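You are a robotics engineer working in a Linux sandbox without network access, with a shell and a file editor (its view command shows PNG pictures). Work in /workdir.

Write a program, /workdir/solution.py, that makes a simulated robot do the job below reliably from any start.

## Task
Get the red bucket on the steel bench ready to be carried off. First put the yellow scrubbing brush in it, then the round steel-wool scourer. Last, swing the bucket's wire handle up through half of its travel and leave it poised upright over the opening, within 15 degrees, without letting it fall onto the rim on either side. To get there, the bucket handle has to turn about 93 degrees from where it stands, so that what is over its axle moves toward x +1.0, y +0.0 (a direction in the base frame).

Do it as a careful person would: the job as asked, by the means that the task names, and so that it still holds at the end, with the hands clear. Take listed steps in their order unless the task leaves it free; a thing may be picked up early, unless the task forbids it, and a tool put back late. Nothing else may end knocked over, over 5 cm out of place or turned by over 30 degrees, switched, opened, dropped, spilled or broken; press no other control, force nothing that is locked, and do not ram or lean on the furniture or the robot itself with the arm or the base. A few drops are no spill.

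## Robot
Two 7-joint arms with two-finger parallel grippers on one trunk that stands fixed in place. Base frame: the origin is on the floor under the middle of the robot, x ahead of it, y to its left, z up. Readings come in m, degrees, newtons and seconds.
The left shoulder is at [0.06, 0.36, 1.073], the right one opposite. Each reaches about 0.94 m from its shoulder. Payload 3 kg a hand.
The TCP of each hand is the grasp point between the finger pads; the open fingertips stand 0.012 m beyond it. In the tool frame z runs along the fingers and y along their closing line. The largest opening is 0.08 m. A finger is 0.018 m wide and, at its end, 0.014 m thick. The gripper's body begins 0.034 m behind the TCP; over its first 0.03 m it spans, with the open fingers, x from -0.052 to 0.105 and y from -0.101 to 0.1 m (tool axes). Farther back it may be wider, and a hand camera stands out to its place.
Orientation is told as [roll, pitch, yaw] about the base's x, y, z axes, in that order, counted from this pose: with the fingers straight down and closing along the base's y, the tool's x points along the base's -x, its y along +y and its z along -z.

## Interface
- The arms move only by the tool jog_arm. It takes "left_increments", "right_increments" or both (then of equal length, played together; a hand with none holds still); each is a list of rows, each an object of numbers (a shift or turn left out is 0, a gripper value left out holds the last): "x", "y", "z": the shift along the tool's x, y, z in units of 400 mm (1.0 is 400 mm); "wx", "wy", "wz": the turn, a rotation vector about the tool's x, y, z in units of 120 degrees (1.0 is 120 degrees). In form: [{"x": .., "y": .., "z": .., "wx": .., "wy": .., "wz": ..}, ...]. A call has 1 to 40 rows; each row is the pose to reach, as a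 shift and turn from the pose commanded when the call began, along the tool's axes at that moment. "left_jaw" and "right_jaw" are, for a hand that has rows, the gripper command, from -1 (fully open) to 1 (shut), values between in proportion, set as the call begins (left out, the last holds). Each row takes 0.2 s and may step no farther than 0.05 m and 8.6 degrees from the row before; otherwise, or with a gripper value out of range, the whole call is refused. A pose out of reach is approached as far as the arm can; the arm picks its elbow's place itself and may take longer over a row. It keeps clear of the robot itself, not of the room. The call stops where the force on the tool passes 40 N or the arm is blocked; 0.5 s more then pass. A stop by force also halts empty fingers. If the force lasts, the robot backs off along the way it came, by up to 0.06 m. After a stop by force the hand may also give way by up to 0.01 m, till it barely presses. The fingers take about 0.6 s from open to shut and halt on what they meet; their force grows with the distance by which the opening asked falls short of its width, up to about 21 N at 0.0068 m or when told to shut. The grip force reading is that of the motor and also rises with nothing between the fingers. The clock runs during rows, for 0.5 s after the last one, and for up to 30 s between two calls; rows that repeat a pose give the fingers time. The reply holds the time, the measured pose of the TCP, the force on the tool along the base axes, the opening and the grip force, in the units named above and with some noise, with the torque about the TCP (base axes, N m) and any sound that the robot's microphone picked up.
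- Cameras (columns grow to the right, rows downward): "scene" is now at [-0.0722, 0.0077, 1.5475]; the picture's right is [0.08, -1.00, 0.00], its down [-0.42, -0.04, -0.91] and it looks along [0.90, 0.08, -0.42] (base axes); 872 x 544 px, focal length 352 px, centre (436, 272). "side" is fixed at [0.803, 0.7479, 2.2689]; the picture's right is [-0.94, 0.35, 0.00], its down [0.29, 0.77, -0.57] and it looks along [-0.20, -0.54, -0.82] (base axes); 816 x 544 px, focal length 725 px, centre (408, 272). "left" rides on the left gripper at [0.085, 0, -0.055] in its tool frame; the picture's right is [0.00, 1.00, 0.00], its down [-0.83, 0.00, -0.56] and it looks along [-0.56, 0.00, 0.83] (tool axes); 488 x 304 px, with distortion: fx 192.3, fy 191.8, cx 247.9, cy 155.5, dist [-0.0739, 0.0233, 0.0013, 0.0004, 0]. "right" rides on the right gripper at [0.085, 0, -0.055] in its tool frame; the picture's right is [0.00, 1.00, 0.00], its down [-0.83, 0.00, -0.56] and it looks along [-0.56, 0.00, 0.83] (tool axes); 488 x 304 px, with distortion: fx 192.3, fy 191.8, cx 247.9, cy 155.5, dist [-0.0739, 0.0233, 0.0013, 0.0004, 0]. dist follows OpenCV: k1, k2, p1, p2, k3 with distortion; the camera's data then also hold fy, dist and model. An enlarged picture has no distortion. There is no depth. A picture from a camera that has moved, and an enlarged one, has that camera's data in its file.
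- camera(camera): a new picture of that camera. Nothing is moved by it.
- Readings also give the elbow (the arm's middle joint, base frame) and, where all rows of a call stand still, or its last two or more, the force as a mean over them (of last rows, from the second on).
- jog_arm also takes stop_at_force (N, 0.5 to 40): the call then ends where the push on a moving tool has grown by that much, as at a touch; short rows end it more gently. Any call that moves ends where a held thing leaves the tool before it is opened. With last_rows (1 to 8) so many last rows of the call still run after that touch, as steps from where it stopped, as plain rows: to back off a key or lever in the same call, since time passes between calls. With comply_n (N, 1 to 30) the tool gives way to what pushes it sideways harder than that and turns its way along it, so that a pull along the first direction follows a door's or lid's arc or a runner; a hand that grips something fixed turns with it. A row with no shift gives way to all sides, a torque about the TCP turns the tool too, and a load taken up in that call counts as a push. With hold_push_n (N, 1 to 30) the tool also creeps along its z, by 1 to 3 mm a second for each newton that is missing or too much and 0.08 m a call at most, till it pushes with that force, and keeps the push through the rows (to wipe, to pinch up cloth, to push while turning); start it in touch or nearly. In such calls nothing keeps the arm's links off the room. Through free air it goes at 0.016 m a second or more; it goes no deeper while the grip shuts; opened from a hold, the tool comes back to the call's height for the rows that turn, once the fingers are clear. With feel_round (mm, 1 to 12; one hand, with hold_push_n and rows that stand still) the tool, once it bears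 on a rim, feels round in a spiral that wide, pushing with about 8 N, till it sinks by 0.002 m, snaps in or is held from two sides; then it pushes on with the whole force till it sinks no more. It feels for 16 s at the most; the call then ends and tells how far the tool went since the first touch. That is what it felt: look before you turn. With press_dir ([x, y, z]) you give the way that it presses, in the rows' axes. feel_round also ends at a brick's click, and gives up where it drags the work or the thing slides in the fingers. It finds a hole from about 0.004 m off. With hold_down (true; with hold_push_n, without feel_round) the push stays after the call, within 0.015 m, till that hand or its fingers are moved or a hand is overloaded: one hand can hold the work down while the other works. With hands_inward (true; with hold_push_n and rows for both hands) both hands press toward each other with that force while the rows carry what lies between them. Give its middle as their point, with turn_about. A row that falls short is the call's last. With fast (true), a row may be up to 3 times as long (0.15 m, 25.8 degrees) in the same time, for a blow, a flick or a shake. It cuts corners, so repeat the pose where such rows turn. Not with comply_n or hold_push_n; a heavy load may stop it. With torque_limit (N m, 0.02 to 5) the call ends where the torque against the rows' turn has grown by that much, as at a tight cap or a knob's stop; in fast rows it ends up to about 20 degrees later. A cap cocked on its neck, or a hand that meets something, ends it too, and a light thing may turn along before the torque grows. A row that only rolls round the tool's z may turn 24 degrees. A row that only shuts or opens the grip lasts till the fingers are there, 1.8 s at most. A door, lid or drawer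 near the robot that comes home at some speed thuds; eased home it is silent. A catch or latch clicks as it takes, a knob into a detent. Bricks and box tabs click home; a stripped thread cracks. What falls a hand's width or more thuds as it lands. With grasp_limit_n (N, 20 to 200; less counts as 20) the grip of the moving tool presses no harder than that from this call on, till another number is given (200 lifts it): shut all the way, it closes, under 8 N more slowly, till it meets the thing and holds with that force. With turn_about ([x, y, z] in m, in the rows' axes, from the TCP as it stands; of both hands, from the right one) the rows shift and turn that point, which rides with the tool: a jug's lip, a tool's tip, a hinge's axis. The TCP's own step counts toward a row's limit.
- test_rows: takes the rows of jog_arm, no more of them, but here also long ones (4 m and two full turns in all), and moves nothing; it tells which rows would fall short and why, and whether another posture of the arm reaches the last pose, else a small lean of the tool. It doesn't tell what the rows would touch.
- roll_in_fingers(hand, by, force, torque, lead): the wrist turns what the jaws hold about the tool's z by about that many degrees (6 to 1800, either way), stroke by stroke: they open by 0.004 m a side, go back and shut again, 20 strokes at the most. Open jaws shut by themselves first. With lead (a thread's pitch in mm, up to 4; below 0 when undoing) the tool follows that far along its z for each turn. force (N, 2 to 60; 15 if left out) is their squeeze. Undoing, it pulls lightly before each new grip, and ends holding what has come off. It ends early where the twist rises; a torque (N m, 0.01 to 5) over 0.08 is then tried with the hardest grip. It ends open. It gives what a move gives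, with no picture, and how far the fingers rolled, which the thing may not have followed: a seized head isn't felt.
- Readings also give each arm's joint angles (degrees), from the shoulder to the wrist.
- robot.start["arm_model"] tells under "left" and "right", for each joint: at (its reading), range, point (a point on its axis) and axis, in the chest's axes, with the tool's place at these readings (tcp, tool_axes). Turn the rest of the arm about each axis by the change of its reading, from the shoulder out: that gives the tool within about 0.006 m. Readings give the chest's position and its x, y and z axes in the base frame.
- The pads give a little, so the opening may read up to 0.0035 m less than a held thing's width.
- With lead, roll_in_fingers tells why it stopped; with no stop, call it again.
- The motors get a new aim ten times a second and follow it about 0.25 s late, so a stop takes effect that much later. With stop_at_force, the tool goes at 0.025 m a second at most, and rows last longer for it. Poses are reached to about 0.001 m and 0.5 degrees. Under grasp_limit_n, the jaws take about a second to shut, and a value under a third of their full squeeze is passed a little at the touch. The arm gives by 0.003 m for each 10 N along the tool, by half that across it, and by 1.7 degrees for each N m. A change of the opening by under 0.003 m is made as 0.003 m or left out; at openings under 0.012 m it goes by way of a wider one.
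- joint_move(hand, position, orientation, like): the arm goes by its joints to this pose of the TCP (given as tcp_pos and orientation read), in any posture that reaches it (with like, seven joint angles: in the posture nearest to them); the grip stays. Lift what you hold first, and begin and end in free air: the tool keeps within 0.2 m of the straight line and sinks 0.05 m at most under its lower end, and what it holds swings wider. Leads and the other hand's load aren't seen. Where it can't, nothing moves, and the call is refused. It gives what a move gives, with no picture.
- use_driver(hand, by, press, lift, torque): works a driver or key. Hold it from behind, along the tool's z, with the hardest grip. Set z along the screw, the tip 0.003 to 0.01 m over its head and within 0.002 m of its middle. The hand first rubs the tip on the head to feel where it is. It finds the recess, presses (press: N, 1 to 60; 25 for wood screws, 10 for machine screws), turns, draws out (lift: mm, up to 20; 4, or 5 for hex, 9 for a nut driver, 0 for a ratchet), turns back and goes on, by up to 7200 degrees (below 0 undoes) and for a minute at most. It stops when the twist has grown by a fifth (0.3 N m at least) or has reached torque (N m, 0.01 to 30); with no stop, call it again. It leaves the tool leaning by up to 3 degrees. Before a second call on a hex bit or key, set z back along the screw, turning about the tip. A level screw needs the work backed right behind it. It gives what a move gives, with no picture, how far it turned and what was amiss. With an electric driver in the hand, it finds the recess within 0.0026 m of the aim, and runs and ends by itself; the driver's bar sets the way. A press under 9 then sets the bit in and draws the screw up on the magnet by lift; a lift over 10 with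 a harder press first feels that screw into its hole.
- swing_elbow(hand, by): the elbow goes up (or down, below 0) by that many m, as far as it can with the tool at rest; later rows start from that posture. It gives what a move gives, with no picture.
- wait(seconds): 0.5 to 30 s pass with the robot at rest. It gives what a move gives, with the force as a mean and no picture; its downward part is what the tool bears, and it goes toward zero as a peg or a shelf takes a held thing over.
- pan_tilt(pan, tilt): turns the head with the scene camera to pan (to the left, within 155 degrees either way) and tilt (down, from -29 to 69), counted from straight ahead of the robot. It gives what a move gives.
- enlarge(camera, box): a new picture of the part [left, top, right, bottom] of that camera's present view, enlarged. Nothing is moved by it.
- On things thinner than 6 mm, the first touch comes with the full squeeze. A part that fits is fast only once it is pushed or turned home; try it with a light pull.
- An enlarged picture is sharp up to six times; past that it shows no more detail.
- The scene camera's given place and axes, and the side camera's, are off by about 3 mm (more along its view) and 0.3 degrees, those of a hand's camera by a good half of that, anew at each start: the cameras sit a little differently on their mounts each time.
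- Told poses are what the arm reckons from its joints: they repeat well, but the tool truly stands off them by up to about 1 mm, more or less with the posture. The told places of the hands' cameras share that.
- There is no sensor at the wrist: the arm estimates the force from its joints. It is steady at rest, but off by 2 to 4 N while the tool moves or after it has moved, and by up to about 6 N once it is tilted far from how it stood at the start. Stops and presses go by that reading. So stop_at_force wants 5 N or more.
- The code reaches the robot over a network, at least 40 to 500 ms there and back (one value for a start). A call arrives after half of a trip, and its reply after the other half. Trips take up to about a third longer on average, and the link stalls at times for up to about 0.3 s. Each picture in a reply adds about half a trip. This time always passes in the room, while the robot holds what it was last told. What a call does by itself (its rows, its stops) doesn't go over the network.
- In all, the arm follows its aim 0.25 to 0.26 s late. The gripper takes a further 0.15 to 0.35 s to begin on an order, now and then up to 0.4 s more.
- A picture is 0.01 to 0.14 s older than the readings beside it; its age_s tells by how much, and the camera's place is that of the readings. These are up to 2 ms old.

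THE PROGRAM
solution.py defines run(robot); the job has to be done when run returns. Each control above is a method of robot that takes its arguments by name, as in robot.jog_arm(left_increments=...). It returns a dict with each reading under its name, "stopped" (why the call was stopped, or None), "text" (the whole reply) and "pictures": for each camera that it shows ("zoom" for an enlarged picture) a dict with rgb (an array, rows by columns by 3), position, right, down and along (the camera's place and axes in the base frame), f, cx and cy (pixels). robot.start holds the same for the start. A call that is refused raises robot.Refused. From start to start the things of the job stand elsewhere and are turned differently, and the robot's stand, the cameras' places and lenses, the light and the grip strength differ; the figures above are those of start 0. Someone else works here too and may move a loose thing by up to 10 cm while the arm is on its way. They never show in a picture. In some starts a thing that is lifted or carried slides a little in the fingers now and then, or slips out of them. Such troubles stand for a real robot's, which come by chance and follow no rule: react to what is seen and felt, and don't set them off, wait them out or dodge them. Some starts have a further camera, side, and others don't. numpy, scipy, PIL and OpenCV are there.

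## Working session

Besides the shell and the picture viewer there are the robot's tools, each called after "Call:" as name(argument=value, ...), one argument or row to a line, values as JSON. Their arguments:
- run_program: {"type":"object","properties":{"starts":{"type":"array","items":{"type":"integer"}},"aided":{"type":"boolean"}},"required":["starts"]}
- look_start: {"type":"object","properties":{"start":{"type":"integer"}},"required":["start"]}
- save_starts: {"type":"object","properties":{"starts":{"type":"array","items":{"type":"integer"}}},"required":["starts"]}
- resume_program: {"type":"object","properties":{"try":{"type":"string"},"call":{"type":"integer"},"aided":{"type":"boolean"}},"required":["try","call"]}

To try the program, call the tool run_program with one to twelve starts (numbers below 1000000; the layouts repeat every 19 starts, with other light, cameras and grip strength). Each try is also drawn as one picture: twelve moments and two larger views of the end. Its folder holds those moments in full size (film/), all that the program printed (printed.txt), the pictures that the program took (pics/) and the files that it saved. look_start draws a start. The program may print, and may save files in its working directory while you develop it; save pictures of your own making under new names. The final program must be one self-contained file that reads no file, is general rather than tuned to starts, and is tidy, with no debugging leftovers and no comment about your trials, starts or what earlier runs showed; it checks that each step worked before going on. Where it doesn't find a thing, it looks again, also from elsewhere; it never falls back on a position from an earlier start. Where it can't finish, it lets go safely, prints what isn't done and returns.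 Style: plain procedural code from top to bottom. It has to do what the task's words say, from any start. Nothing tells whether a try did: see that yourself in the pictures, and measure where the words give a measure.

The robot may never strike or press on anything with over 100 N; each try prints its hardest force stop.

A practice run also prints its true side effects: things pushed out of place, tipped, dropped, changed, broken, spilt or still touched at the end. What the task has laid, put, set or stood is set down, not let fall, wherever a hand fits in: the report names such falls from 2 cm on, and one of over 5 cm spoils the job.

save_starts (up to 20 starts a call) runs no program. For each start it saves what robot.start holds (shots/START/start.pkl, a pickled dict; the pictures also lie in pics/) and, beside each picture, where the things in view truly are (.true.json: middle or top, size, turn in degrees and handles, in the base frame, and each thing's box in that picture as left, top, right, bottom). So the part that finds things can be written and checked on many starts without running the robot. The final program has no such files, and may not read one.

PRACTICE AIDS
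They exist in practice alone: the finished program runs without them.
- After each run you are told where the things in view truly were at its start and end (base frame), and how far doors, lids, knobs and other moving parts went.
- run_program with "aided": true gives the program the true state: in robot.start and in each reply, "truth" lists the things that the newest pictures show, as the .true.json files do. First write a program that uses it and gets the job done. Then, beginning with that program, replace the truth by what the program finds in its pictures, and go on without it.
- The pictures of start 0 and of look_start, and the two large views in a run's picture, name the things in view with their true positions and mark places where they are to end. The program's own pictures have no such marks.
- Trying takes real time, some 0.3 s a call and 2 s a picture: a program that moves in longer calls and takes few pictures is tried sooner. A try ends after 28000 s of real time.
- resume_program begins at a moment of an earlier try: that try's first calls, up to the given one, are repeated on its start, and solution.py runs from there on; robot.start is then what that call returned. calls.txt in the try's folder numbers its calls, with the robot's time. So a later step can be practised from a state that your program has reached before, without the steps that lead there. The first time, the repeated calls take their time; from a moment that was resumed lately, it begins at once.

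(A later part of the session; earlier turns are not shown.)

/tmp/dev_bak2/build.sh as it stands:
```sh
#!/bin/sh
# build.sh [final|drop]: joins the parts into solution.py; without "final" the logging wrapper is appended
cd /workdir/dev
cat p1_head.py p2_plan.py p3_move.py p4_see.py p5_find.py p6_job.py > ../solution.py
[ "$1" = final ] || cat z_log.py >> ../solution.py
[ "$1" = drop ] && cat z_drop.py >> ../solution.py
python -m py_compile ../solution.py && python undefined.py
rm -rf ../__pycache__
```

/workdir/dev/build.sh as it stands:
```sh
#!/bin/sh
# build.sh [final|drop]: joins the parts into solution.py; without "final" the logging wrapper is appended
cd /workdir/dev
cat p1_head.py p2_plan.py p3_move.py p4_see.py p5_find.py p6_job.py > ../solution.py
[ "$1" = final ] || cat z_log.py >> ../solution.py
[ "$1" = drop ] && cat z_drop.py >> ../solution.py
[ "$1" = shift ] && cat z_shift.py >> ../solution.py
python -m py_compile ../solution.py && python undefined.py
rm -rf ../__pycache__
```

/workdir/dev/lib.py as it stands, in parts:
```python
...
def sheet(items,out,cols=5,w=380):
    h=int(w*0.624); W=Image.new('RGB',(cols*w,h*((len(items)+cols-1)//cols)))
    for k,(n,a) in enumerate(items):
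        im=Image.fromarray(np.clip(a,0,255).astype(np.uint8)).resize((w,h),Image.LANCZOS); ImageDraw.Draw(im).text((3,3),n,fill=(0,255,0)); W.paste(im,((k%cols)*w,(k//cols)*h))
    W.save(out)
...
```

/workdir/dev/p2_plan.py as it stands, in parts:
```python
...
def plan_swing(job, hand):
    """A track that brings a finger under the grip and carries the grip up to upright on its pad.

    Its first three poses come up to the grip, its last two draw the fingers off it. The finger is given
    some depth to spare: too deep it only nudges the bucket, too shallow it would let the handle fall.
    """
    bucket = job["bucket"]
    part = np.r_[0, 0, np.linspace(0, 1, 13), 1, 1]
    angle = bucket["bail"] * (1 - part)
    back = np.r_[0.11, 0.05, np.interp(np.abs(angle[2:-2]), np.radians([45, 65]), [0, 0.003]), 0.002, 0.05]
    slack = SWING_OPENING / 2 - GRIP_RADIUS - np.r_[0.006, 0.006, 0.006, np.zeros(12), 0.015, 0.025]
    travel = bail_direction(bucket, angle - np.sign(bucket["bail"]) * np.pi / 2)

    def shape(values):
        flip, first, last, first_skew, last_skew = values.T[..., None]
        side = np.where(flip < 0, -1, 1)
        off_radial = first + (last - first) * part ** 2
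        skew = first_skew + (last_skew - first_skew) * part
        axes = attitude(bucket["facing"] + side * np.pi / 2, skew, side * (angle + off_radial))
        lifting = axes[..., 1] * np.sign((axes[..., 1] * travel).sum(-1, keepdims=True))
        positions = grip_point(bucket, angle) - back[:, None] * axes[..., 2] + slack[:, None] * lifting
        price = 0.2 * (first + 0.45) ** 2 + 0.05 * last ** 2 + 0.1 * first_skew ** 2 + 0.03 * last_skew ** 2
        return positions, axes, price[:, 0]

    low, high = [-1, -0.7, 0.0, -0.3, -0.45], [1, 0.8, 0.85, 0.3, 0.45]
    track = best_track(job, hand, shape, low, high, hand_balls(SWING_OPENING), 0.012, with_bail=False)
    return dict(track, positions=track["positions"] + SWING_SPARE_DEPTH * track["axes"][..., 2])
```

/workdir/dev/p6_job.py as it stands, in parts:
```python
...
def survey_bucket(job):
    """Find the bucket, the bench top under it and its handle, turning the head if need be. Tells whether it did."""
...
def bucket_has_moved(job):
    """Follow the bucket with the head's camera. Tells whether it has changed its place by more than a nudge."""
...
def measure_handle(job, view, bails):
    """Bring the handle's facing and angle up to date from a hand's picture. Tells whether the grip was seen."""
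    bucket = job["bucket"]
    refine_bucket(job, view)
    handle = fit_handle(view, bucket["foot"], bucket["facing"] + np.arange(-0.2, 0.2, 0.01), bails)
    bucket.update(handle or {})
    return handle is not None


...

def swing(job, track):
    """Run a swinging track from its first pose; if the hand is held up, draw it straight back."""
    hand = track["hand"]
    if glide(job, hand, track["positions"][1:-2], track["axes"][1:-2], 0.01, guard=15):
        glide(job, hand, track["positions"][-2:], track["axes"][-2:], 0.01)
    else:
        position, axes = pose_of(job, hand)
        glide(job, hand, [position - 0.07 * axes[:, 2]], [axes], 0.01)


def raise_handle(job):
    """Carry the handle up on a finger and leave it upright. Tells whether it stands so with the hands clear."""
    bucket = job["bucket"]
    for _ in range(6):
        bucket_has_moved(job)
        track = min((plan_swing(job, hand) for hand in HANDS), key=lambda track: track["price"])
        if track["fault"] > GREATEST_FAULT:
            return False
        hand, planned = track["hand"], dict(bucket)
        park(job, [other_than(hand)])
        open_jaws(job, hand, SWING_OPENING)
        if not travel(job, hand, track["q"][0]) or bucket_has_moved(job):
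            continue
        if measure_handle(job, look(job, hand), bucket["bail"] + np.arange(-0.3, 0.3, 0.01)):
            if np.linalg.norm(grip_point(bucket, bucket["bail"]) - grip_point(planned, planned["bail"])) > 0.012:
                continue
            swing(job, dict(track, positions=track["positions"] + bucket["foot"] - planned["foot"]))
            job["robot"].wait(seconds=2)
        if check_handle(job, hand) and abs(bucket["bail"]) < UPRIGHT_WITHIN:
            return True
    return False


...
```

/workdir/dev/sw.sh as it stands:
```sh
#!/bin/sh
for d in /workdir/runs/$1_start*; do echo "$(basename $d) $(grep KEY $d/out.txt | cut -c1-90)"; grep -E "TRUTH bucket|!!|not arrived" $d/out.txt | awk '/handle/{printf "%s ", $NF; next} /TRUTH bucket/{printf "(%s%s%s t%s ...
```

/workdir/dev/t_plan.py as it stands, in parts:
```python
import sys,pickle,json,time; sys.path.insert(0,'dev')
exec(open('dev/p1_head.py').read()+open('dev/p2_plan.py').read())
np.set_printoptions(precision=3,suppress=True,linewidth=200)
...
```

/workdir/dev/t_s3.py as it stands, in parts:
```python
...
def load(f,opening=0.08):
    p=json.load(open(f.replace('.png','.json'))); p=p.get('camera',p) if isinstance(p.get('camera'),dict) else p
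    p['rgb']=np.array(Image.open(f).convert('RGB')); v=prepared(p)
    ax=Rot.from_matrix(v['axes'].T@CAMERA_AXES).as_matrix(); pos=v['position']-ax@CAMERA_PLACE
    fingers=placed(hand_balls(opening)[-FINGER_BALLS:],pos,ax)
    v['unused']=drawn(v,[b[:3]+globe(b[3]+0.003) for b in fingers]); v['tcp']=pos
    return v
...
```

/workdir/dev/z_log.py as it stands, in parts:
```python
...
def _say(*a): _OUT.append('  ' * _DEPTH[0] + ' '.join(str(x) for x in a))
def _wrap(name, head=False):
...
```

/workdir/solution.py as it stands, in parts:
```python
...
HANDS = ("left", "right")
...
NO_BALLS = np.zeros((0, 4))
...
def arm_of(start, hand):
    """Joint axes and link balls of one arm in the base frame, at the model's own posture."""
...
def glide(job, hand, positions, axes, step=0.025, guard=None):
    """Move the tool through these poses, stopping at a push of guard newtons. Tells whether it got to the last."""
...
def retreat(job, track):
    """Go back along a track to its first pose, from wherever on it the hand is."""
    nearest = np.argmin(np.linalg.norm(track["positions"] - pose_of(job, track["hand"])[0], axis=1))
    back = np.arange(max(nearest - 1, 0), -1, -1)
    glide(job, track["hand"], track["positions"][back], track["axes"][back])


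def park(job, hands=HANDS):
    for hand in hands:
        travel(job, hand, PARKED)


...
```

Call:
run_program(
  starts=[6,44,63,1,20,4,12,15,36,17,26,14],
  aided=true,
)

```text
start 6: the program ran to its end; ended at 34 s after 13 calls; force stops 0; side effects: none; picture: runs/024_start6/film.png
truly, at the start (base frame, m): scrubbing brush middle [0.747, -0.383, 0.897], turned -6.0 degrees; bucket middle [0.805, 0.099, 0.987], turned -90.0 degrees; steel scourer middle [0.942, 0.395, 0.872], turned 50.0 degrees; bucket handle middle [0.672, 0.099, 1.093], turned to 93.0 degrees (shut 93.0, open -93.0)
truly, at the end (base frame, m): scrubbing brush middle [0.747, -0.383, 0.897], turned -6.0 degrees; bucket middle [0.805, 0.099, 0.987], turned -90.0 degrees; steel scourer middle [0.942, 0.395, 0.872], turned 50.0 degrees; bucket handle middle [0.672, 0.099, 1.093], turned to 93.0 degrees (shut 93.0, open -93.0)
truly, parts that move: bucket handle turns from 93 (shut) to -93 (open) degrees: 93 at the start, 93 to 93 on the way, 93 at the end

start 44: the program ran to its end; ended at 30 s after 13 calls; force stops 0; side effects: bucket is still touched; picture: runs/024_start44/film.png
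truly, at the start (base frame, m): scrubbing brush middle [0.747, -0.383, 0.897], turned -6.0 degrees; bucket middle [0.805, 0.099, 0.987], turned -90.0 degrees; steel scourer middle [0.942, 0.395, 0.872], turned 50.0 degrees; bucket handle middle [0.672, 0.099, 1.093], turned to 93.0 degrees (shut 93.0, open -93.0)
truly, at the end (base frame, m): scrubbing brush middle [0.747, -0.383, 0.897], turned -6.0 degrees; bucket middle [0.806, 0.099, 0.987], turned -90.0 degrees; steel scourer middle [0.942, 0.395, 0.872], turned 50.0 degrees; bucket handle middle [0.674, 0.099, 1.093], turned to 93.0 degrees (shut 93.0, open -93.0); carrot end middle [1.035, 0.025, 0.863], turned -10.0 degrees
truly, parts that move: bucket handle turns from 93 (shut) to -93 (open) degrees: 93 at the start, 93 to 93 on the way, 93 at the end

start 63: the program ran to its end; ended at 28 s after 13 calls; force stops 0; side effects: none; picture: runs/024_start63/film.png
truly, at the start (base frame, m): scrubbing brush middle [0.747, -0.383, 0.897], turned -6.0 degrees; bucket middle [0.805, 0.099, 0.987], turned -90.0 degrees; steel scourer middle [0.942, 0.395, 0.872], turned 50.0 degrees; bucket handle middle [0.672, 0.099, 1.093], turned to 93.0 degrees (shut 93.0, open -93.0)
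truly, at the end (base frame, m): scrubbing brush middle [0.747, -0.383, 0.897], turned -6.0 degrees; bucket middle [0.805, 0.099, 0.987], turned -90.0 degrees; steel scourer middle [0.942, 0.395, 0.872], turned 50.0 degrees; bucket handle middle [0.672, 0.099, 1.093], turned to 93.0 degrees (shut 93.0, open -93.0)
truly, parts that move: bucket handle turns from 93 (shut) to -93 (open) degrees: 93 at the start, 93 to 93 on the way, 93 at the end

start 1: the program ran to its end; ended at 32 s after 13 calls; force stops 0; side effects: bucket was pushed out of place; bucket is still touched; picture: runs/024_start1/film.png
truly, at the start (base frame, m): scrubbing brush middle [0.854, -0.456, 0.897], turned 71.0 degrees; bucket middle [0.855, -0.051, 0.987], turned -90.0 degrees; steel scourer middle [0.748, 0.215, 0.872], turned -16.0 degrees; bucket handle middle [0.722, -0.051, 1.093], turned to 93.0 degrees (shut 93.0, open -93.0)
truly, at the end (base frame, m): scrubbing brush middle [0.854, -0.456, 0.897], turned 71.0 degrees; bucket middle [0.844, -0.124, 0.987], turned -105.0 degrees; steel scourer middle [0.748, 0.215, 0.872], turned -16.0 degrees; bucket handle middle [0.716, -0.09, 1.093], turned to 93.0 degrees (shut 93.0, open -93.0)
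truly, parts that move: bucket handle turns from 93 (shut) to -93 (open) degrees: 93 at the start, 93 to 93 on the way, 93 at the end

start 20: the program ran to its end; ended at 29 s after 13 calls; force stops 0; side effects: none; picture: runs/024_start20/film.png
truly, at the start (base frame, m): scrubbing brush middle [0.854, -0.456, 0.897], turned 71.0 degrees; bucket middle [0.855, -0.051, 0.987], turned -90.0 degrees; steel scourer middle [0.748, 0.215, 0.872], turned -16.0 degrees; bucket handle middle [0.722, -0.051, 1.093], turned to 93.0 degrees (shut 93.0, open -93.0)
truly, at the end (base frame, m): scrubbing brush middle [0.854, -0.456, 0.897], turned 71.0 degrees; bucket middle [0.877, -0.124, 0.987], turned -101.0 degrees; steel scourer middle [0.748, 0.215, 0.872], turned -16.0 degrees; bucket handle middle [0.747, -0.099, 1.093], turned to 93.0 degrees (shut 93.0, open -93.0)
truly, parts that move: bucket handle turns from 93 (shut) to -93 (open) degrees: 93 at the start, 93 to 93 on the way, 93 at the end

start 4: the program ran to its end; ended at 33 s after 13 calls; force stops 0; side effects: none; picture: runs/024_start4/film.png
truly, at the start (base frame, m): scrubbing brush middle [0.62, -0.317, 0.897], turned 12.0 degrees; bucket middle [0.755, -0.001, 0.987], turned -90.0 degrees; steel scourer middle [0.817, 0.261, 0.872], turned 76.0 degrees; bucket handle middle [0.622, -0.001, 1.093], turned to 93.0 degrees (shut 93.0, open -93.0)
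truly, at the end (base frame, m): scrubbing brush middle [0.62, -0.317, 0.897], turned 12.0 degrees; bucket middle [0.829, -0.024, 0.987], turned -91.0 degrees; steel scourer middle [0.817, 0.261, 0.872], turned 76.0 degrees; bucket handle middle [0.696, -0.021, 1.093], turned to 93.0 degrees (shut 93.0, open -93.0)
truly, parts that move: bucket handle turns from 93 (shut) to -93 (open) degrees: 93 at the start, 93 to 93 on the way, 93 at the end

start 12: the program ran to its end; ended at 34 s after 13 calls; force stops 0; side effects: none; picture: runs/024_start12/film.png
truly, at the start (base frame, m): scrubbing brush middle [0.732, -0.542, 0.897], turned -106.0 degrees; bucket middle [0.805, -0.001, 0.987], turned -90.0 degrees; steel scourer middle [0.735, 0.277, 0.872], turned 78.0 degrees; bucket handle middle [0.672, -0.001, 1.093], turned to 93.0 degrees (shut 93.0, open -93.0)
truly, at the end (base frame, m): scrubbing brush middle [0.732, -0.542, 0.897], turned -106.0 degrees; bucket middle [0.81, -0.001, 0.987], turned -90.0 degrees; steel scourer middle [0.735, 0.277, 0.872], turned 78.0 degrees; bucket handle middle [0.677, -0.001, 1.093], turned to 93.0 degrees (shut 93.0, open -93.0); carrot end middle [1.035, -0.075, 0.863], turned -10.0 degrees
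truly, parts that move: bucket handle turns from 93 (shut) to -93 (open) degrees: 93 at the start, 93 to 93 on the way, 93 at the end

start 15: the program ran to its end; ended at 33 s after 13 calls; force stops 0; side effects: none; picture: runs/024_start15/film.png
truly, at the start (base frame, m): scrubbing brush middle [0.613, -0.57, 0.897], turned 150.0 degrees; bucket middle [0.705, -0.001, 0.987], turned -90.0 degrees; steel scourer middle [0.723, 0.186, 0.872], turned 75.0 degrees; bucket handle middle [0.572, -0.001, 1.093], turned to 93.0 degrees (shut 93.0, open -93.0)
truly, at the end (base frame, m): scrubbing brush middle [0.613, -0.57, 0.897], turned 150.0 degrees; bucket middle [0.705, -0.001, 0.987], turned -90.0 degrees; steel scourer middle [0.723, 0.186, 0.872], turned 75.0 degrees; bucket handle middle [0.572, -0.001, 1.093], turned to 93.0 degrees (shut 93.0, open -93.0); carrot end middle [0.935, -0.075, 0.863], turned -10.0 degrees
truly, parts that move: bucket handle turns from 93 (shut) to -93 (open) degrees: 93 at the start, 93 to 93 on the way, 93 at the end

start 36: the program ran to its end; ended at 27 s after 12 calls; force stops 0; side effects: none; picture: runs/024_start36/film.png
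truly, at the start (base frame, m): scrubbing brush middle [0.582, -0.463, 0.897], turned 45.0 degrees; bucket middle [0.655, -0.001, 0.987], turned -90.0 degrees; steel scourer middle [0.751, 0.31, 0.872], turned 30.0 degrees; bucket handle middle [0.522, -0.001, 1.093], turned to 93.0 degrees (shut 93.0, open -93.0)
truly, at the end (base frame, m): scrubbing brush middle [0.582, -0.463, 0.897], turned 45.0 degrees; bucket middle [0.655, -0.001, 0.987], turned -90.0 degrees; steel scourer middle [0.751, 0.31, 0.872], turned 30.0 degrees; bucket handle middle [0.522, -0.001, 1.093], turned to 93.0 degrees (shut 93.0, open -93.0)
truly, parts that move: bucket handle turns from 93 (shut) to -93 (open) degrees: 93 at the start, 93 to 93 on the way, 93 at the end

start 17: the program ran to its end; ended at 27 s after 12 calls; force stops 0; side effects: none; picture: runs/024_start17/film.png
truly, at the start (base frame, m): scrubbing brush middle [0.582, -0.463, 0.897], turned 45.0 degrees; bucket middle [0.655, -0.001, 0.987], turned -90.0 degrees; steel scourer middle [0.751, 0.31, 0.872], turned 30.0 degrees; bucket handle middle [0.522, -0.001, 1.093], turned to 93.0 degrees (shut 93.0, open -93.0)
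truly, at the end (base frame, m): scrubbing brush middle [0.582, -0.463, 0.897], turned 45.0 degrees; bucket middle [0.655, -0.001, 0.987], turned -90.0 degrees; steel scourer middle [0.751, 0.31, 0.872], turned 30.0 degrees; bucket handle middle [0.522, -0.001, 1.093], turned to 93.0 degrees (shut 93.0, open -93.0); carrot end middle [0.885, -0.075, 0.863], turned -10.0 degrees
truly, parts that move: bucket handle turns from 93 (shut) to -93 (open) degrees: 93 at the start, 93 to 93 on the way, 93 at the end

start 26: the program ran to its end; ended at 23 s after 12 calls; force stops 0; side effects: none; picture: runs/024_start26/film.png
truly, at the start (base frame, m): scrubbing brush middle [0.55, -0.288, 0.897], turned -146.0 degrees; bucket middle [0.655, 0.049, 0.987], turned -90.0 degrees; steel scourer middle [0.521, 0.133, 0.872], turned 151.0 degrees; bucket handle middle [0.522, 0.049, 1.093], turned to 93.0 degrees (shut 93.0, open -93.0)
truly, at the end (base frame, m): scrubbing brush middle [0.55, -0.288, 0.897], turned -146.0 degrees; bucket middle [0.655, 0.049, 0.987], turned -90.0 degrees; steel scourer middle [0.521, 0.133, 0.872], turned 151.0 degrees; bucket handle middle [0.522, 0.049, 1.093], turned to 93.0 degrees (shut 93.0, open -93.0); carrot end middle [0.885, -0.025, 0.863], turned -10.0 degrees
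truly, parts that move: bucket handle turns from 93 (shut) to -93 (open) degrees: 93 at the start, 93 to 93 on the way, 93 at the end

start 14: the program ran to its end; ended at 29 s after 12 calls; force stops 0; side effects: none; picture: runs/024_start14/film.png
truly, at the start (base frame, m): scrubbing brush middle [0.588, -0.267, 0.897], turned 136.0 degrees; bucket middle [0.655, 0.049, 0.987], turned -90.0 degrees; steel scourer middle [0.695, 0.296, 0.872], turned 6.0 degrees; bucket handle middle [0.522, 0.049, 1.093], turned to 93.0 degrees (shut 93.0, open -93.0)
truly, at the end (base frame, m): scrubbing brush middle [0.588, -0.267, 0.897], turned 136.0 degrees; bucket middle [0.655, 0.049, 0.987], turned -90.0 degrees; steel scourer middle [0.695, 0.296, 0.872], turned 6.0 degrees; bucket handle middle [0.522, 0.049, 1.093], turned to 93.0 degrees (shut 93.0, open -93.0)
truly, parts that move: bucket handle turns from 93 (shut) to -93 (open) degrees: 93 at the start, 93 to 93 on the way, 93 at the end
```

```bash
cd /workdir; dev/build.sh final; for d in runs/024_*; do echo $d $(grep "TRUTH bucket \[" $d/out.txt | awk '{print $3,$4}') $(grep -A4 "AT GRIP" $d/out.txt | grep -E "fit_bucket|MOVED" | sed 's/(<view.*>)//'); done; python - <<'EOF'
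exec(open('/workdir/dev/lib.py').read())
it=[]
for d in sorted(glob.glob('runs/024_*')):
    L=pickle.load(open(d+'/log.pkl','rb')); it+=[(d[9:],L[-2][2]['rgb']),(d[9:],L[-1][2]['rgb'][100:420,130:640])]
sheet(it,'viz/a.png',6,300)
EOF
```

```text
unused globals set()
runs/024_start1 [0.855, -0.051, [0.844, -0.123, [0.844, -0.124, fit_bucket [0.853, -0.0414, 0.8569] -> [0.8367, -0.112, 0.8569]
runs/024_start12 [0.805, -0.001, [0.81, -0.001, fit_bucket [0.8033, 0.0008, 0.8559] -> [0.8077, 0.0004, 0.8559] MOVED False
runs/024_start14 [0.655, 0.049, fit_bucket [0.6499, 0.05, 0.8594] -> [0.6494, 0.0505, 0.8594] MOVED False
runs/024_start15 [0.705, -0.001, fit_bucket [0.6981, -0.0003, 0.853] -> [0.6974, 0.0003, 0.853] MOVED False
runs/024_start17 [0.655, -0.001, fit_bucket [0.6502, -0.0016, 0.8544] -> [0.6497, -0.0023, 0.8544] MOVED False
runs/024_start20 [0.855, -0.051, [0.877, -0.124, fit_bucket [0.8552, -0.0592, 0.8552] -> [0.8759, -0.1317, 0.8552] MOVED True
runs/024_start26 [0.655, 0.049, fit_bucket [0.6576, 0.0506, 0.8588] -> [0.658, 0.051, 0.8588] MOVED False
runs/024_start36 [0.655, -0.001, fit_bucket [0.6421, -0.0043, 0.8533] -> [0.6391, -0.0059, 0.8533] MOVED False
runs/024_start4 [0.755, -0.001, [0.829, -0.024, fit_bucket [0.7567, 0.005, 0.8548] -> [0.8333, -0.0174, 0.8548] MOVED True
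runs/024_start44 [0.805, 0.099, [0.806, 0.099, fit_bucket [0.7938, 0.1015, 0.8527] -> [0.7953, 0.1015, 0.8527] MOVED False
runs/024_start6 [0.805, 0.099, fit_bucket [0.7986, 0.1014, 0.8515] -> [0.7989, 0.1011, 0.8515] MOVED False
runs/024_start63 [0.805, 0.099, fit_bucket [0.8002, 0.1015, 0.8578] -> [0.8007, 0.1012, 0.8578] MOVED False
```

View /workdir/viz/a.png

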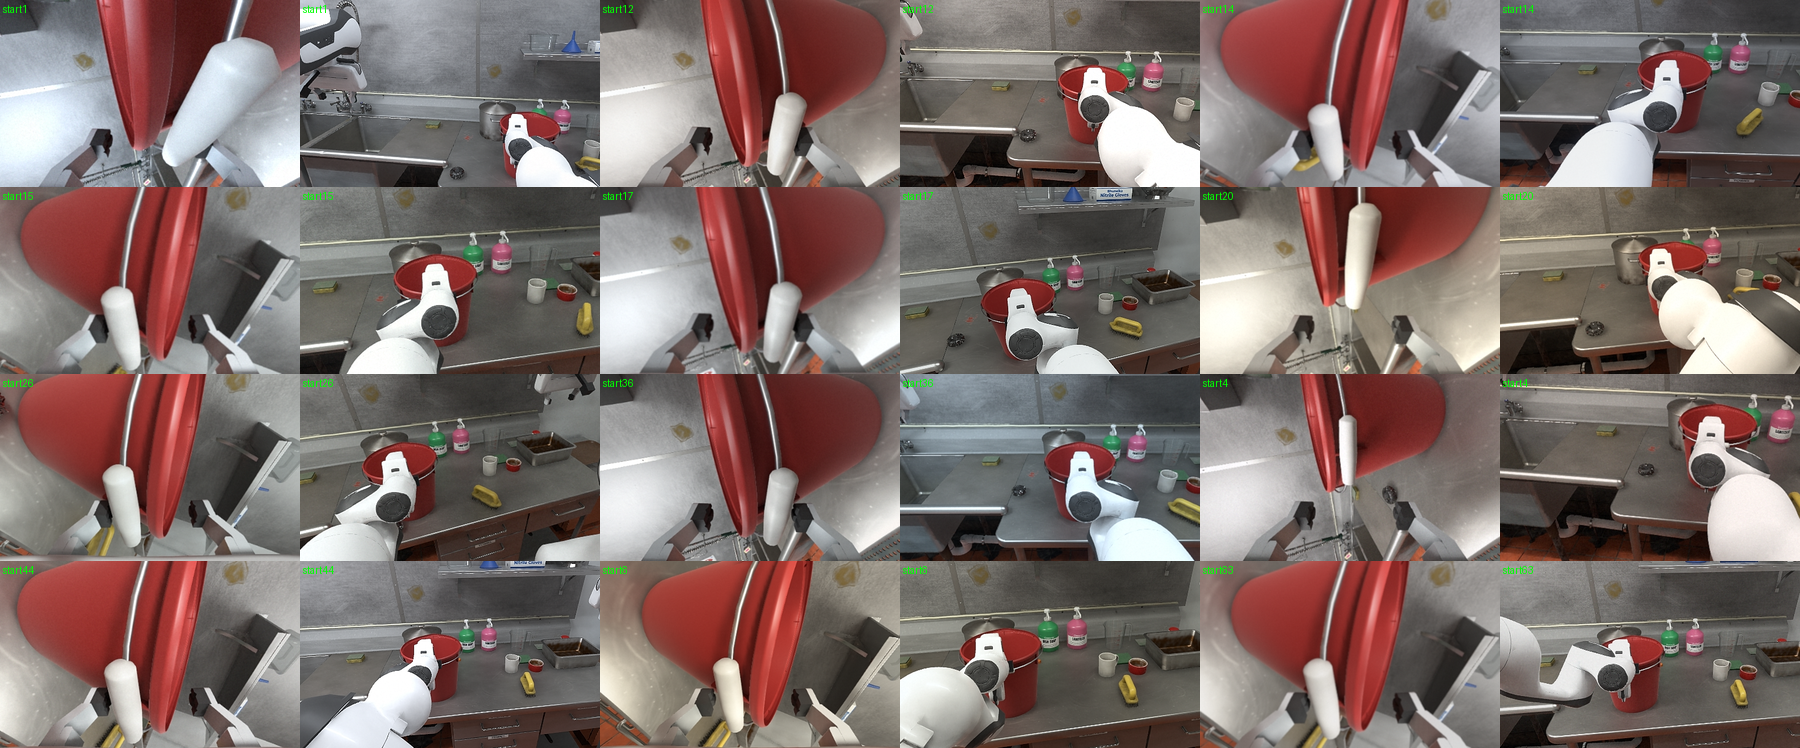

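```bash
cd /workdir; for s in 1 20 4; do sed -n 15,32p runs/024_start$s/out.txt | cut -c1-200; echo; done; ls runs/024_start1/film
```

```text
KEY 1 ERR [ 0.007  0.    -0.005] survey error [-0.0007  0.0033  0.0019]
plan_swing  left -> {price 1.0532, fault 0.0488, hand left}
plan_swing  right -> {price 0.0350, fault 0.0000, hand right}
#7 t18 jog_arm right 5 [0.4617, -0.5061, 1.3534] F [-1.6, -0.8, 1.7] w 0.07  
#8 t23 joint_move right  [0.7249, -0.4899, 1.2206] F [-2.3, -1.7, 0.0] w 0.07  
#9 t26 joint_move right  [0.6203, -0.0503, 1.1471] F [-1.3, -3.3, 0.4] w 0.07  
   TRUTH bucket [0.844, -0.123, 0.987] -105.0 0 
   TRUTH bucket handle [0.715, -0.09, 1.093] None None 93.0
#11 t31 jog_arm right 12 [0.7241, -0.051, 1.1061] F [-5.6, -3.0, 5.0] w 0.0696  
AT GRIP right
   TRUTH bucket [0.844, -0.124, 0.987] -105.0 0 
   TRUTH bucket handle [0.716, -0.09, 1.093] None None 93.0
fit_bucket (<view 6>) [0.853, -0.0414, 0.8569] -> [0.8367, -0.112, 0.8569]
fit_handle <view 6> [0.8367, -0.112, 0.8569] <(80,)> 1.6144 -> None
MOVED True
real time 75.00849413871765

KEY 20 ERR [-0.006 -0.005 -0.004] survey error [ 0.0003 -0.0028  0.0002]
plan_swing  left -> {price 0.4021, fault 0.0178, hand left}
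plan_swing  right -> {price 0.0292, fault 0.0000, hand right}
#7 t15 jog_arm right 5 [0.4618, -0.5063, 1.3542] F [-2.0, -0.7, -1.4] w 0.0699  
#8 t21 joint_move right  [0.7261, -0.4916, 1.2306] F [-1.2, -0.3, -0.1] w 0.0699  
#9 t23 joint_move right  [0.6077, -0.055, 1.1499] F [-0.5, 1.2, -1.2] w 0.0699  
   TRUTH bucket [0.877, -0.124, 0.987] -101.0 0 
   TRUTH bucket handle [0.747, -0.099, 1.093] None None 93.0
#11 t28 jog_arm right 12 [0.7117, -0.0561, 1.1065] F [0.3, -0.1, -0.3] w 0.0699  
AT GRIP right
fit_bucket (<view 6>) [0.8552, -0.0592, 0.8552] -> [0.8759, -0.1317, 0.8552]
fit_handle <view 6> [0.8759, -0.1317, 0.8552] <(80,)> 1.6083 -> None
MOVED True
real time 63.94718384742737

KEY 4 ERR [-0.005  0.     0.005] survey error [ 0.0006  0.0042 -0.0002]
plan_swing  left -> {price 0.0156, fault 0.0000, hand left}
plan_swing  right -> {price 0.0130, fault 0.0000, hand right}
#7 t18 jog_arm right 5 [0.4614, -0.5062, 1.3535] F [-0.1, -1.2, -0.1] w 0.0699  
#8 t24 joint_move right  [0.6524, -0.6088, 1.1717] F [0.1, -0.9, -0.8] w 0.0699  
#9 t27 joint_move right  [0.5094, 0.0005, 1.1576] F [0.5, -2.7, 0.8] w 0.0699  
   TRUTH bucket [0.829, -0.024, 0.987] -91.0 0 
   TRUTH bucket handle [0.696, -0.021, 1.093] None None 93.0
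#11 t32 jog_arm right 12 [0.6134, -0.0015, 1.1143] F [0.7, -2.1, -0.3] w 0.0699  
AT GRIP right
fit_bucket (<view 6>) [0.7567, 0.005, 0.8548] -> [0.8333, -0.0174, 0.8548]
fit_handle <view 6> [0.8333, -0.0174, 0.8548] <(80,)> 1.6203 -> None
MOVED True
real time 71.4508159160614

00_0s.png
01_5s.png
02_5s.png
03_18s.png
04_18s.png
05_23s.png
06_23s.png
07_31s.png
08_31s.png
09_32s.png
10_32s.png
11_32s.png
```

View /workdir/runs/024_start1/film.png

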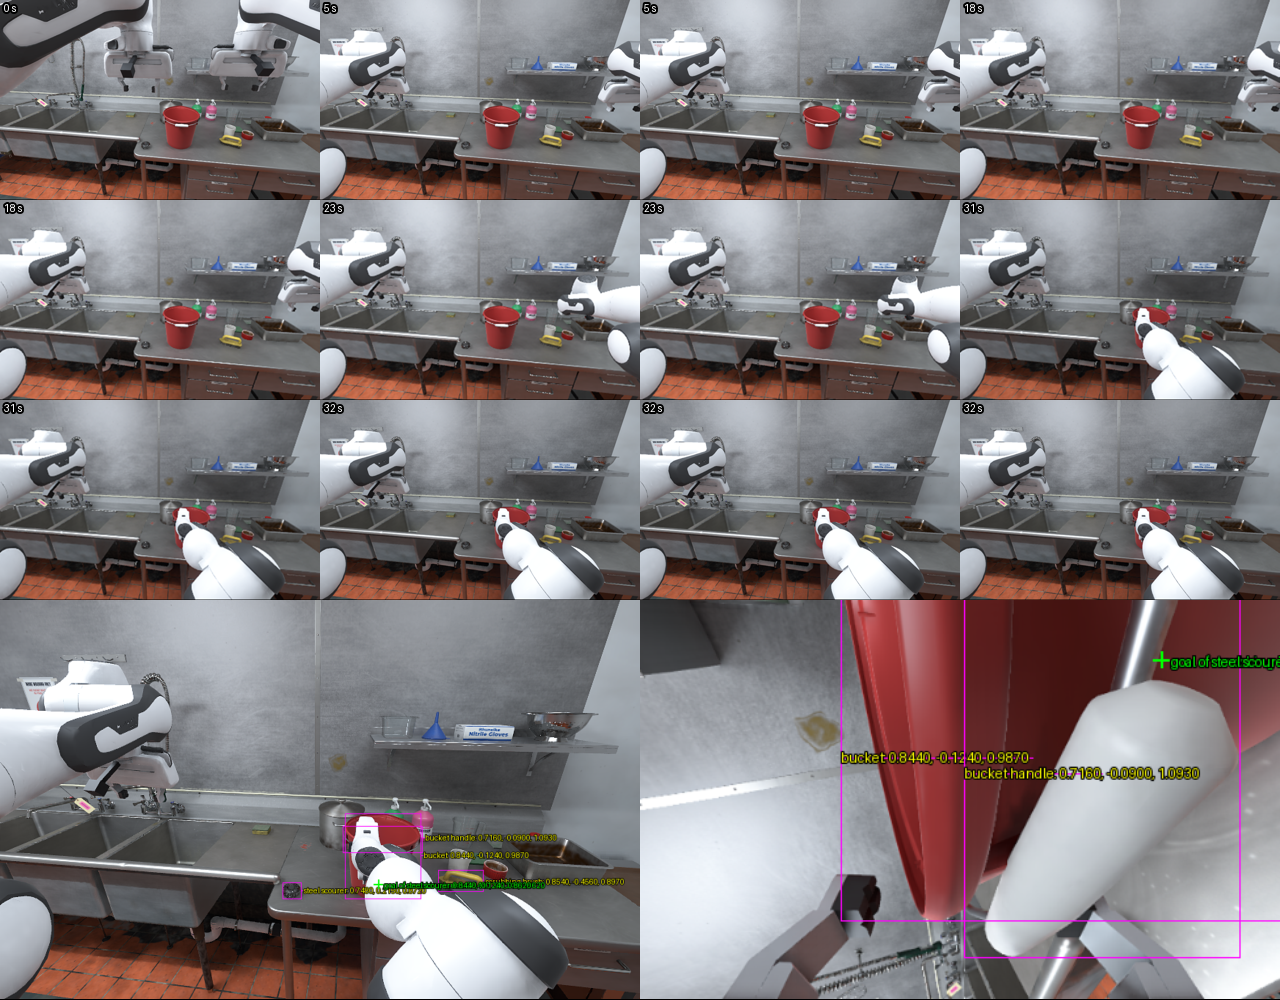

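```bash
cd /workdir; python - <<'EOF'
def sub(f,a,b):
    s=open(f).read(); assert s.count(a)==1,(f,a); open(f,'w').write(s.replace(a,b))
sub('dev/p2_plan.py',"Its first three poses come up to the grip","Its first four poses come up to the grip")
sub('dev/p2_plan.py',"part = np.r_[0, 0, np.linspace(0, 1, 13), 1, 1]","part = np.r_[0, 0, 0, np.linspace(0, 1, 13), 1, 1]")
sub('dev/p2_plan.py',"back = np.r_[0.11, 0.05, np.interp(np.abs(angle[2:-2])","back = np.r_[0.11, 0.075, 0.04, np.interp(np.abs(angle[3:-2])")
sub('dev/p2_plan.py',"np.r_[0.006, 0.006, 0.006, np.zeros(12), 0.015, 0.025]","np.r_[np.full(4, 0.006), np.zeros(12), 0.015, 0.025]")
sub('dev/p6_job.py','''bucket["facing"] + np.arange(-0.2, 0.2, 0.01), bails)''','''bucket["facing"] + np.arange(-0.5, 0.5, 0.01), bails)''')
s=open('dev/p6_job.py').read()
i=s.index('def swing(job, track):'); j=s.index('def raise_handle(job):')
s=s[:i]+'''def swing(job, track):
    """Run a swinging track from its first pose, watching the bucket on the way in. Tells whether it got through.

    If the bucket moves or the hand is held up, the hand goes back the way it came, which lays the handle down again.
    """
    hand, positions, axes = track["hand"], track["positions"], track["axes"]
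    at_grip = all(glide(job, hand, positions[[k]], axes[[k]], 0.01, guard=15) and not bucket_has_moved(job)
                  for k in (1, 2, 3))
    if at_grip and glide(job, hand, positions[4:-2], axes[4:-2], 0.01, guard=15):
        glide(job, hand, positions[-2:], axes[-2:], 0.01)
        return True
    retreat(job, dict(track, positions=positions[:-2]))
    return False


'''+s[j:]
open('dev/p6_job.py','w').write(s)
sub('dev/p6_job.py','''            swing(job, dict(track, positions=track["positions"] + bucket["foot"] - planned["foot"]))
''','''            if not swing(job, dict(track, positions=track["positions"] + bucket["foot"] - planned["foot"])):
                continue
''')
open('dev/z_raise.py','w').write('''

# ---- dev only: the handle step alone
_wrap('swing', True)
def _run(robot):
    job = {"robot": robot, "reading": robot.start, "bucket": None, "ridge": NO_BALLS,
           "arms": {hand: arm_of(robot.start, hand) for hand in HANDS}}
    park(job); survey_bucket(job); _say('KEY', raise_handle(job), np.degrees(job['bucket']['bail']).round(1)); park(job)
''')
EOF
dev/build.sh; cat dev/z_raise.py >> solution.py; python -m py_compile solution.py; rm -rf __pycache__
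```

```text
unused globals set()
```

Call:
run_program(
  starts=[6,44,63,1,20,4,12,15,36,17,26,14],
  aided=true,
)

```text
start 6: the program ran to its end; ended at 105 s after 38 calls; force stops 0; side effects: none; picture: runs/025_start6/film.png
truly, at the start (base frame, m): scrubbing brush middle [0.747, -0.383, 0.897], turned -6.0 degrees; bucket middle [0.805, 0.099, 0.987], turned -90.0 degrees; steel scourer middle [0.942, 0.395, 0.872], turned 50.0 degrees; bucket handle middle [0.672, 0.099, 1.093], turned to 93.0 degrees (shut 93.0, open -93.0)
truly, at the end (base frame, m): scrubbing brush middle [0.747, -0.383, 0.897], turned -6.0 degrees; bucket middle [0.789, 0.022, 0.987], turned -96.0 degrees; steel scourer middle [0.942, 0.395, 0.872], turned 50.0 degrees; bucket handle middle [0.785, 0.023, 1.233], turned to 1.7 degrees (shut 93.0, open -93.0)
truly, parts that move: bucket handle turns from 93 (shut) to -93 (open) degrees: 93 at the start, 1.7 to 93 on the way, 1.7 at the end

start 44: the program ran to its end; ended at 63 s after 25 calls; force stops 0; side effects: none; picture: runs/025_start44/film.png
truly, at the start (base frame, m): scrubbing brush middle [0.747, -0.383, 0.897], turned -6.0 degrees; bucket middle [0.805, 0.099, 0.987], turned -90.0 degrees; steel scourer middle [0.942, 0.395, 0.872], turned 50.0 degrees; bucket handle middle [0.672, 0.099, 1.093], turned to 93.0 degrees (shut 93.0, open -93.0)
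truly, at the end (base frame, m): scrubbing brush middle [0.747, -0.383, 0.897], turned -6.0 degrees; bucket middle [0.807, 0.1, 0.987], turned -91.0 degrees; steel scourer middle [0.942, 0.395, 0.872], turned 50.0 degrees; bucket handle middle [0.804, 0.1, 1.233], turned to 1.0 degrees (shut 93.0, open -93.0)
truly, parts that move: bucket handle turns from 93 (shut) to -93 (open) degrees: 93 at the start, 1 to 93 on the way, 1 at the end

start 63: the program ran to its end; ended at 59 s after 25 calls; force stops 0; side effects: none; picture: runs/025_start63/film.png
truly, at the start (base frame, m): scrubbing brush middle [0.747, -0.383, 0.897], turned -6.0 degrees; bucket middle [0.805, 0.099, 0.987], turned -90.0 degrees; steel scourer middle [0.942, 0.395, 0.872], turned 50.0 degrees; bucket handle middle [0.672, 0.099, 1.093], turned to 93.0 degrees (shut 93.0, open -93.0)
truly, at the end (base frame, m): scrubbing brush middle [0.747, -0.383, 0.897], turned -6.0 degrees; bucket middle [0.806, 0.099, 0.987], turned -90.0 degrees; steel scourer middle [0.942, 0.395, 0.872], turned 50.0 degrees; bucket handle middle [0.802, 0.099, 1.233], turned to 1.8 degrees (shut 93.0, open -93.0)
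truly, parts that move: bucket handle turns from 93 (shut) to -93 (open) degrees: 93 at the start, 1.8 to 93 on the way, 1.8 at the end

start 1: the program ran to its end; ended at 68 s after 25 calls; force stops 0; side effects: none; picture: runs/025_start1/film.png
truly, at the start (base frame, m): scrubbing brush middle [0.854, -0.456, 0.897], turned 71.0 degrees; bucket middle [0.855, -0.051, 0.987], turned -90.0 degrees; steel scourer middle [0.748, 0.215, 0.872], turned -16.0 degrees; bucket handle middle [0.722, -0.051, 1.093], turned to 93.0 degrees (shut 93.0, open -93.0)
truly, at the end (base frame, m): scrubbing brush middle [0.854, -0.456, 0.897], turned 71.0 degrees; bucket middle [0.856, -0.051, 0.987], turned -90.0 degrees; steel scourer middle [0.748, 0.215, 0.872], turned -16.0 degrees; bucket handle middle [0.858, -0.051, 1.233], turned to -0.8 degrees (shut 93.0, open -93.0)
truly, parts that move: bucket handle turns from 93 (shut) to -93 (open) degrees: 93 at the start, -0.8 to 93 on the way, -0.8 at the end

start 20: the program ran to its end; ended at 127 s after 44 calls; force stops 0; side effects: none; picture: runs/025_start20/film.png
truly, at the start (base frame, m): scrubbing brush middle [0.854, -0.456, 0.897], turned 71.0 degrees; bucket middle [0.855, -0.051, 0.987], turned -90.0 degrees; steel scourer middle [0.748, 0.215, 0.872], turned -16.0 degrees; bucket handle middle [0.722, -0.051, 1.093], turned to 93.0 degrees (shut 93.0, open -93.0)
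truly, at the end (base frame, m): scrubbing brush middle [0.854, -0.456, 0.897], turned 71.0 degrees; bucket middle [0.867, 0.013, 0.987], turned -83.0 degrees; steel scourer middle [0.748, 0.215, 0.872], turned -16.0 degrees; bucket handle middle [0.865, 0.013, 1.233], turned to 0.7 degrees (shut 93.0, open -93.0)
truly, parts that move: bucket handle turns from 93 (shut) to -93 (open) degrees: 93 at the start, 0.7 to 93 on the way, 0.7 at the end

start 4: the program ran to its end; ended at 67 s after 25 calls; force stops 0; side effects: none; picture: runs/025_start4/film.png
truly, at the start (base frame, m): scrubbing brush middle [0.62, -0.317, 0.897], turned 12.0 degrees; bucket middle [0.755, -0.001, 0.987], turned -90.0 degrees; steel scourer middle [0.817, 0.261, 0.872], turned 76.0 degrees; bucket handle middle [0.622, -0.001, 1.093], turned to 93.0 degrees (shut 93.0, open -93.0)
truly, at the end (base frame, m): scrubbing brush middle [0.62, -0.317, 0.897], turned 12.0 degrees; bucket middle [0.758, 0.0, 0.987], turned -90.0 degrees; steel scourer middle [0.817, 0.261, 0.872], turned 76.0 degrees; bucket handle middle [0.757, 0.0, 1.233], turned to 0.4 degrees (shut 93.0, open -93.0)
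truly, parts that move: bucket handle turns from 93 (shut) to -93 (open) degrees: 93 at the start, 0.4 to 93 on the way, 0.4 at the end

start 12: the program ran to its end; ended at 65 s after 25 calls; force stops 0; side effects: none; picture: runs/025_start12/film.png
truly, at the start (base frame, m): scrubbing brush middle [0.732, -0.542, 0.897], turned -106.0 degrees; bucket middle [0.805, -0.001, 0.987], turned -90.0 degrees; steel scourer middle [0.735, 0.277, 0.872], turned 78.0 degrees; bucket handle middle [0.672, -0.001, 1.093], turned to 93.0 degrees (shut 93.0, open -93.0)
truly, at the end (base frame, m): scrubbing brush middle [0.732, -0.542, 0.897], turned -106.0 degrees; bucket middle [0.806, 0.0, 0.987], turned -90.0 degrees; steel scourer middle [0.735, 0.277, 0.872], turned 78.0 degrees; bucket handle middle [0.804, 0.0, 1.233], turned to 0.9 degrees (shut 93.0, open -93.0)
truly, parts that move: bucket handle turns from 93 (shut) to -93 (open) degrees: 93 at the start, 0.9 to 93 on the way, 0.9 at the end

start 15: the program ran to its end; ended at 68 s after 25 calls; force stops 0; side effects: none; picture: runs/025_start15/film.png
truly, at the start (base frame, m): scrubbing brush middle [0.613, -0.57, 0.897], turned 150.0 degrees; bucket middle [0.705, -0.001, 0.987], turned -90.0 degrees; steel scourer middle [0.723, 0.186, 0.872], turned 75.0 degrees; bucket handle middle [0.572, -0.001, 1.093], turned to 93.0 degrees (shut 93.0, open -93.0)
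truly, at the end (base frame, m): scrubbing brush middle [0.613, -0.57, 0.897], turned 150.0 degrees; bucket middle [0.709, 0.001, 0.987], turned -91.0 degrees; steel scourer middle [0.723, 0.186, 0.872], turned 75.0 degrees; bucket handle middle [0.704, 0.001, 1.233], turned to 2.3 degrees (shut 93.0, open -93.0)
truly, parts that move: bucket handle turns from 93 (shut) to -93 (open) degrees: 93 at the start, 2.3 to 93 on the way, 2.3 at the end

start 36: the program ran to its end; ended at 77 s after 32 calls; force stops 0; side effects: none; picture: runs/025_start36/film.png
truly, at the start (base frame, m): scrubbing brush middle [0.582, -0.463, 0.897], turned 45.0 degrees; bucket middle [0.655, -0.001, 0.987], turned -90.0 degrees; steel scourer middle [0.751, 0.31, 0.872], turned 30.0 degrees; bucket handle middle [0.522, -0.001, 1.093], turned to 93.0 degrees (shut 93.0, open -93.0)
truly, at the end (base frame, m): scrubbing brush middle [0.582, -0.463, 0.897], turned 45.0 degrees; bucket middle [0.726, 0.055, 0.987], turned -85.0 degrees; steel scourer middle [0.751, 0.31, 0.872], turned 30.0 degrees; bucket handle middle [0.721, 0.054, 1.233], turned to 2.3 degrees (shut 93.0, open -93.0)
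truly, parts that move: bucket handle turns from 93 (shut) to -93 (open) degrees: 93 at the start, 2.3 to 93 on the way, 2.3 at the end

start 17: the program ran to its end; ended at 60 s after 24 calls; force stops 0; side effects: none; picture: runs/025_start17/film.png
truly, at the start (base frame, m): scrubbing brush middle [0.582, -0.463, 0.897], turned 45.0 degrees; bucket middle [0.655, -0.001, 0.987], turned -90.0 degrees; steel scourer middle [0.751, 0.31, 0.872], turned 30.0 degrees; bucket handle middle [0.522, -0.001, 1.093], turned to 93.0 degrees (shut 93.0, open -93.0)
truly, at the end (base frame, m): scrubbing brush middle [0.582, -0.463, 0.897], turned 45.0 degrees; bucket middle [0.657, -0.001, 0.987], turned -90.0 degrees; steel scourer middle [0.751, 0.31, 0.872], turned 30.0 degrees; bucket handle middle [0.655, -0.001, 1.233], turned to 1.1 degrees (shut 93.0, open -93.0)
truly, parts that move: bucket handle turns from 93 (shut) to -93 (open) degrees: 93 at the start, 1.1 to 93 on the way, 1.1 at the end

start 26: the program ran to its end; ended at 55 s after 24 calls; force stops 0; side effects: none; picture: runs/025_start26/film.png
truly, at the start (base frame, m): scrubbing brush middle [0.55, -0.288, 0.897], turned -146.0 degrees; bucket middle [0.655, 0.049, 0.987], turned -90.0 degrees; steel scourer middle [0.521, 0.133, 0.872], turned 151.0 degrees; bucket handle middle [0.522, 0.049, 1.093], turned to 93.0 degrees (shut 93.0, open -93.0)
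truly, at the end (base frame, m): scrubbing brush middle [0.55, -0.288, 0.897], turned -146.0 degrees; bucket middle [0.656, 0.049, 0.987], turned -90.0 degrees; steel scourer middle [0.521, 0.133, 0.872], turned 151.0 degrees; bucket handle middle [0.655, 0.049, 1.233], turned to 0.6 degrees (shut 93.0, open -93.0)
truly, parts that move: bucket handle turns from 93 (shut) to -93 (open) degrees: 93 at the start, 0.6 to 93 on the way, 0.6 at the end

start 14: the program ran to its end; ended at 119 s after 41 calls; force stops 0; side effects: none; picture: runs/025_start14/film.png
truly, at the start (base frame, m): scrubbing brush middle [0.588, -0.267, 0.897], turned 136.0 degrees; bucket middle [0.655, 0.049, 0.987], turned -90.0 degrees; steel scourer middle [0.695, 0.296, 0.872], turned 6.0 degrees; bucket handle middle [0.522, 0.049, 1.093], turned to 93.0 degrees (shut 93.0, open -93.0)
truly, at the end (base frame, m): scrubbing brush middle [0.588, -0.267, 0.897], turned 136.0 degrees; bucket middle [0.651, -0.041, 0.987], turned -100.0 degrees; steel scourer middle [0.695, 0.296, 0.872], turned 6.0 degrees; bucket handle middle [0.646, -0.04, 1.233], turned to 2.3 degrees (shut 93.0, open -93.0)
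truly, parts that move: bucket handle turns from 93 (shut) to -93 (open) degrees: 93 at the start, 2.3 to 93 on the way, 2.3 at the end
```

```bash
cd /workdir; dev/sw.sh 025; grep -c "swing ->" runs/025_*/out.txt
```

```text
025_start1 KEY True -0.4
([0.855,-0.051,0.987] t0) 93.0 ([0.856,-0.051,0.987] t0) -0.8 
025_start12 KEY True 0.9
([0.805,-0.001,0.987] t0) 93.0 ([0.806,0.0,0.987] t0) 0.9 
025_start14 KEY True 1.2
([0.655,0.049,0.987] t0) 93.0 ([0.65,-0.041,0.987] t0) 93.0 ([0.651,-0.041,0.987] t0) 2.3 
025_start15 KEY True 1.1
([0.705,-0.001,0.987] t0) 93.0 ([0.709,0.001,0.987] t0) 2.3 
025_start17 KEY True 2.2
([0.655,-0.001,0.987] t0) 93.0 ([0.657,-0.001,0.987] t0) 1.1 
025_start20 KEY True -0.2
([0.855,-0.051,0.987] t0) 93.0 ([0.865,0.013,0.987] t0) 93.0 ([0.867,0.013,0.987] t0) 0.8 0.7 
025_start26 KEY True 1.0
([0.655,0.049,0.987] t0) 93.0 ([0.656,0.049,0.987] t0) 0.6 
025_start36 KEY True 1.2
([0.655,-0.001,0.987] t0) 93.0 ([0.723,0.055,0.987] t0) 93.0 ([0.724,0.055,0.987] t0) 93.0 ([0.726,0.055,0.987] t0) 2.3 
025_start4 KEY True -0.3
([0.755,-0.001,0.987] t0) 93.0 ([0.758,0.0,0.987] t0) 0.4 
025_start44 KEY True 0.6
([0.805,0.099,0.987] t0) 93.0 ([0.807,0.1,0.987] t0) 1.1 1.0 
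025_start6 KEY True -0.2
([0.805,0.099,0.987] t0) 93.0 ([0.784,0.022,0.987] t0) 93.0 ([0.789,0.022,0.987] t0) 1.8 1.7 
025_start63 KEY True 0.6
([0.805,0.099,0.987] t0) 93.0 ([0.806,0.099,0.987] t0) 1.9 1.8 
runs/025_start1/out.txt:1
runs/025_start12/out.txt:1
runs/025_start14/out.txt:2
runs/025_start15/out.txt:1
runs/025_start17/out.txt:1
runs/025_start20/out.txt:2
runs/025_start26/out.txt:1
runs/025_start36/out.txt:2
runs/025_start4/out.txt:1
runs/025_start44/out.txt:1
runs/025_start6/out.txt:2
runs/025_start63/out.txt:1
```

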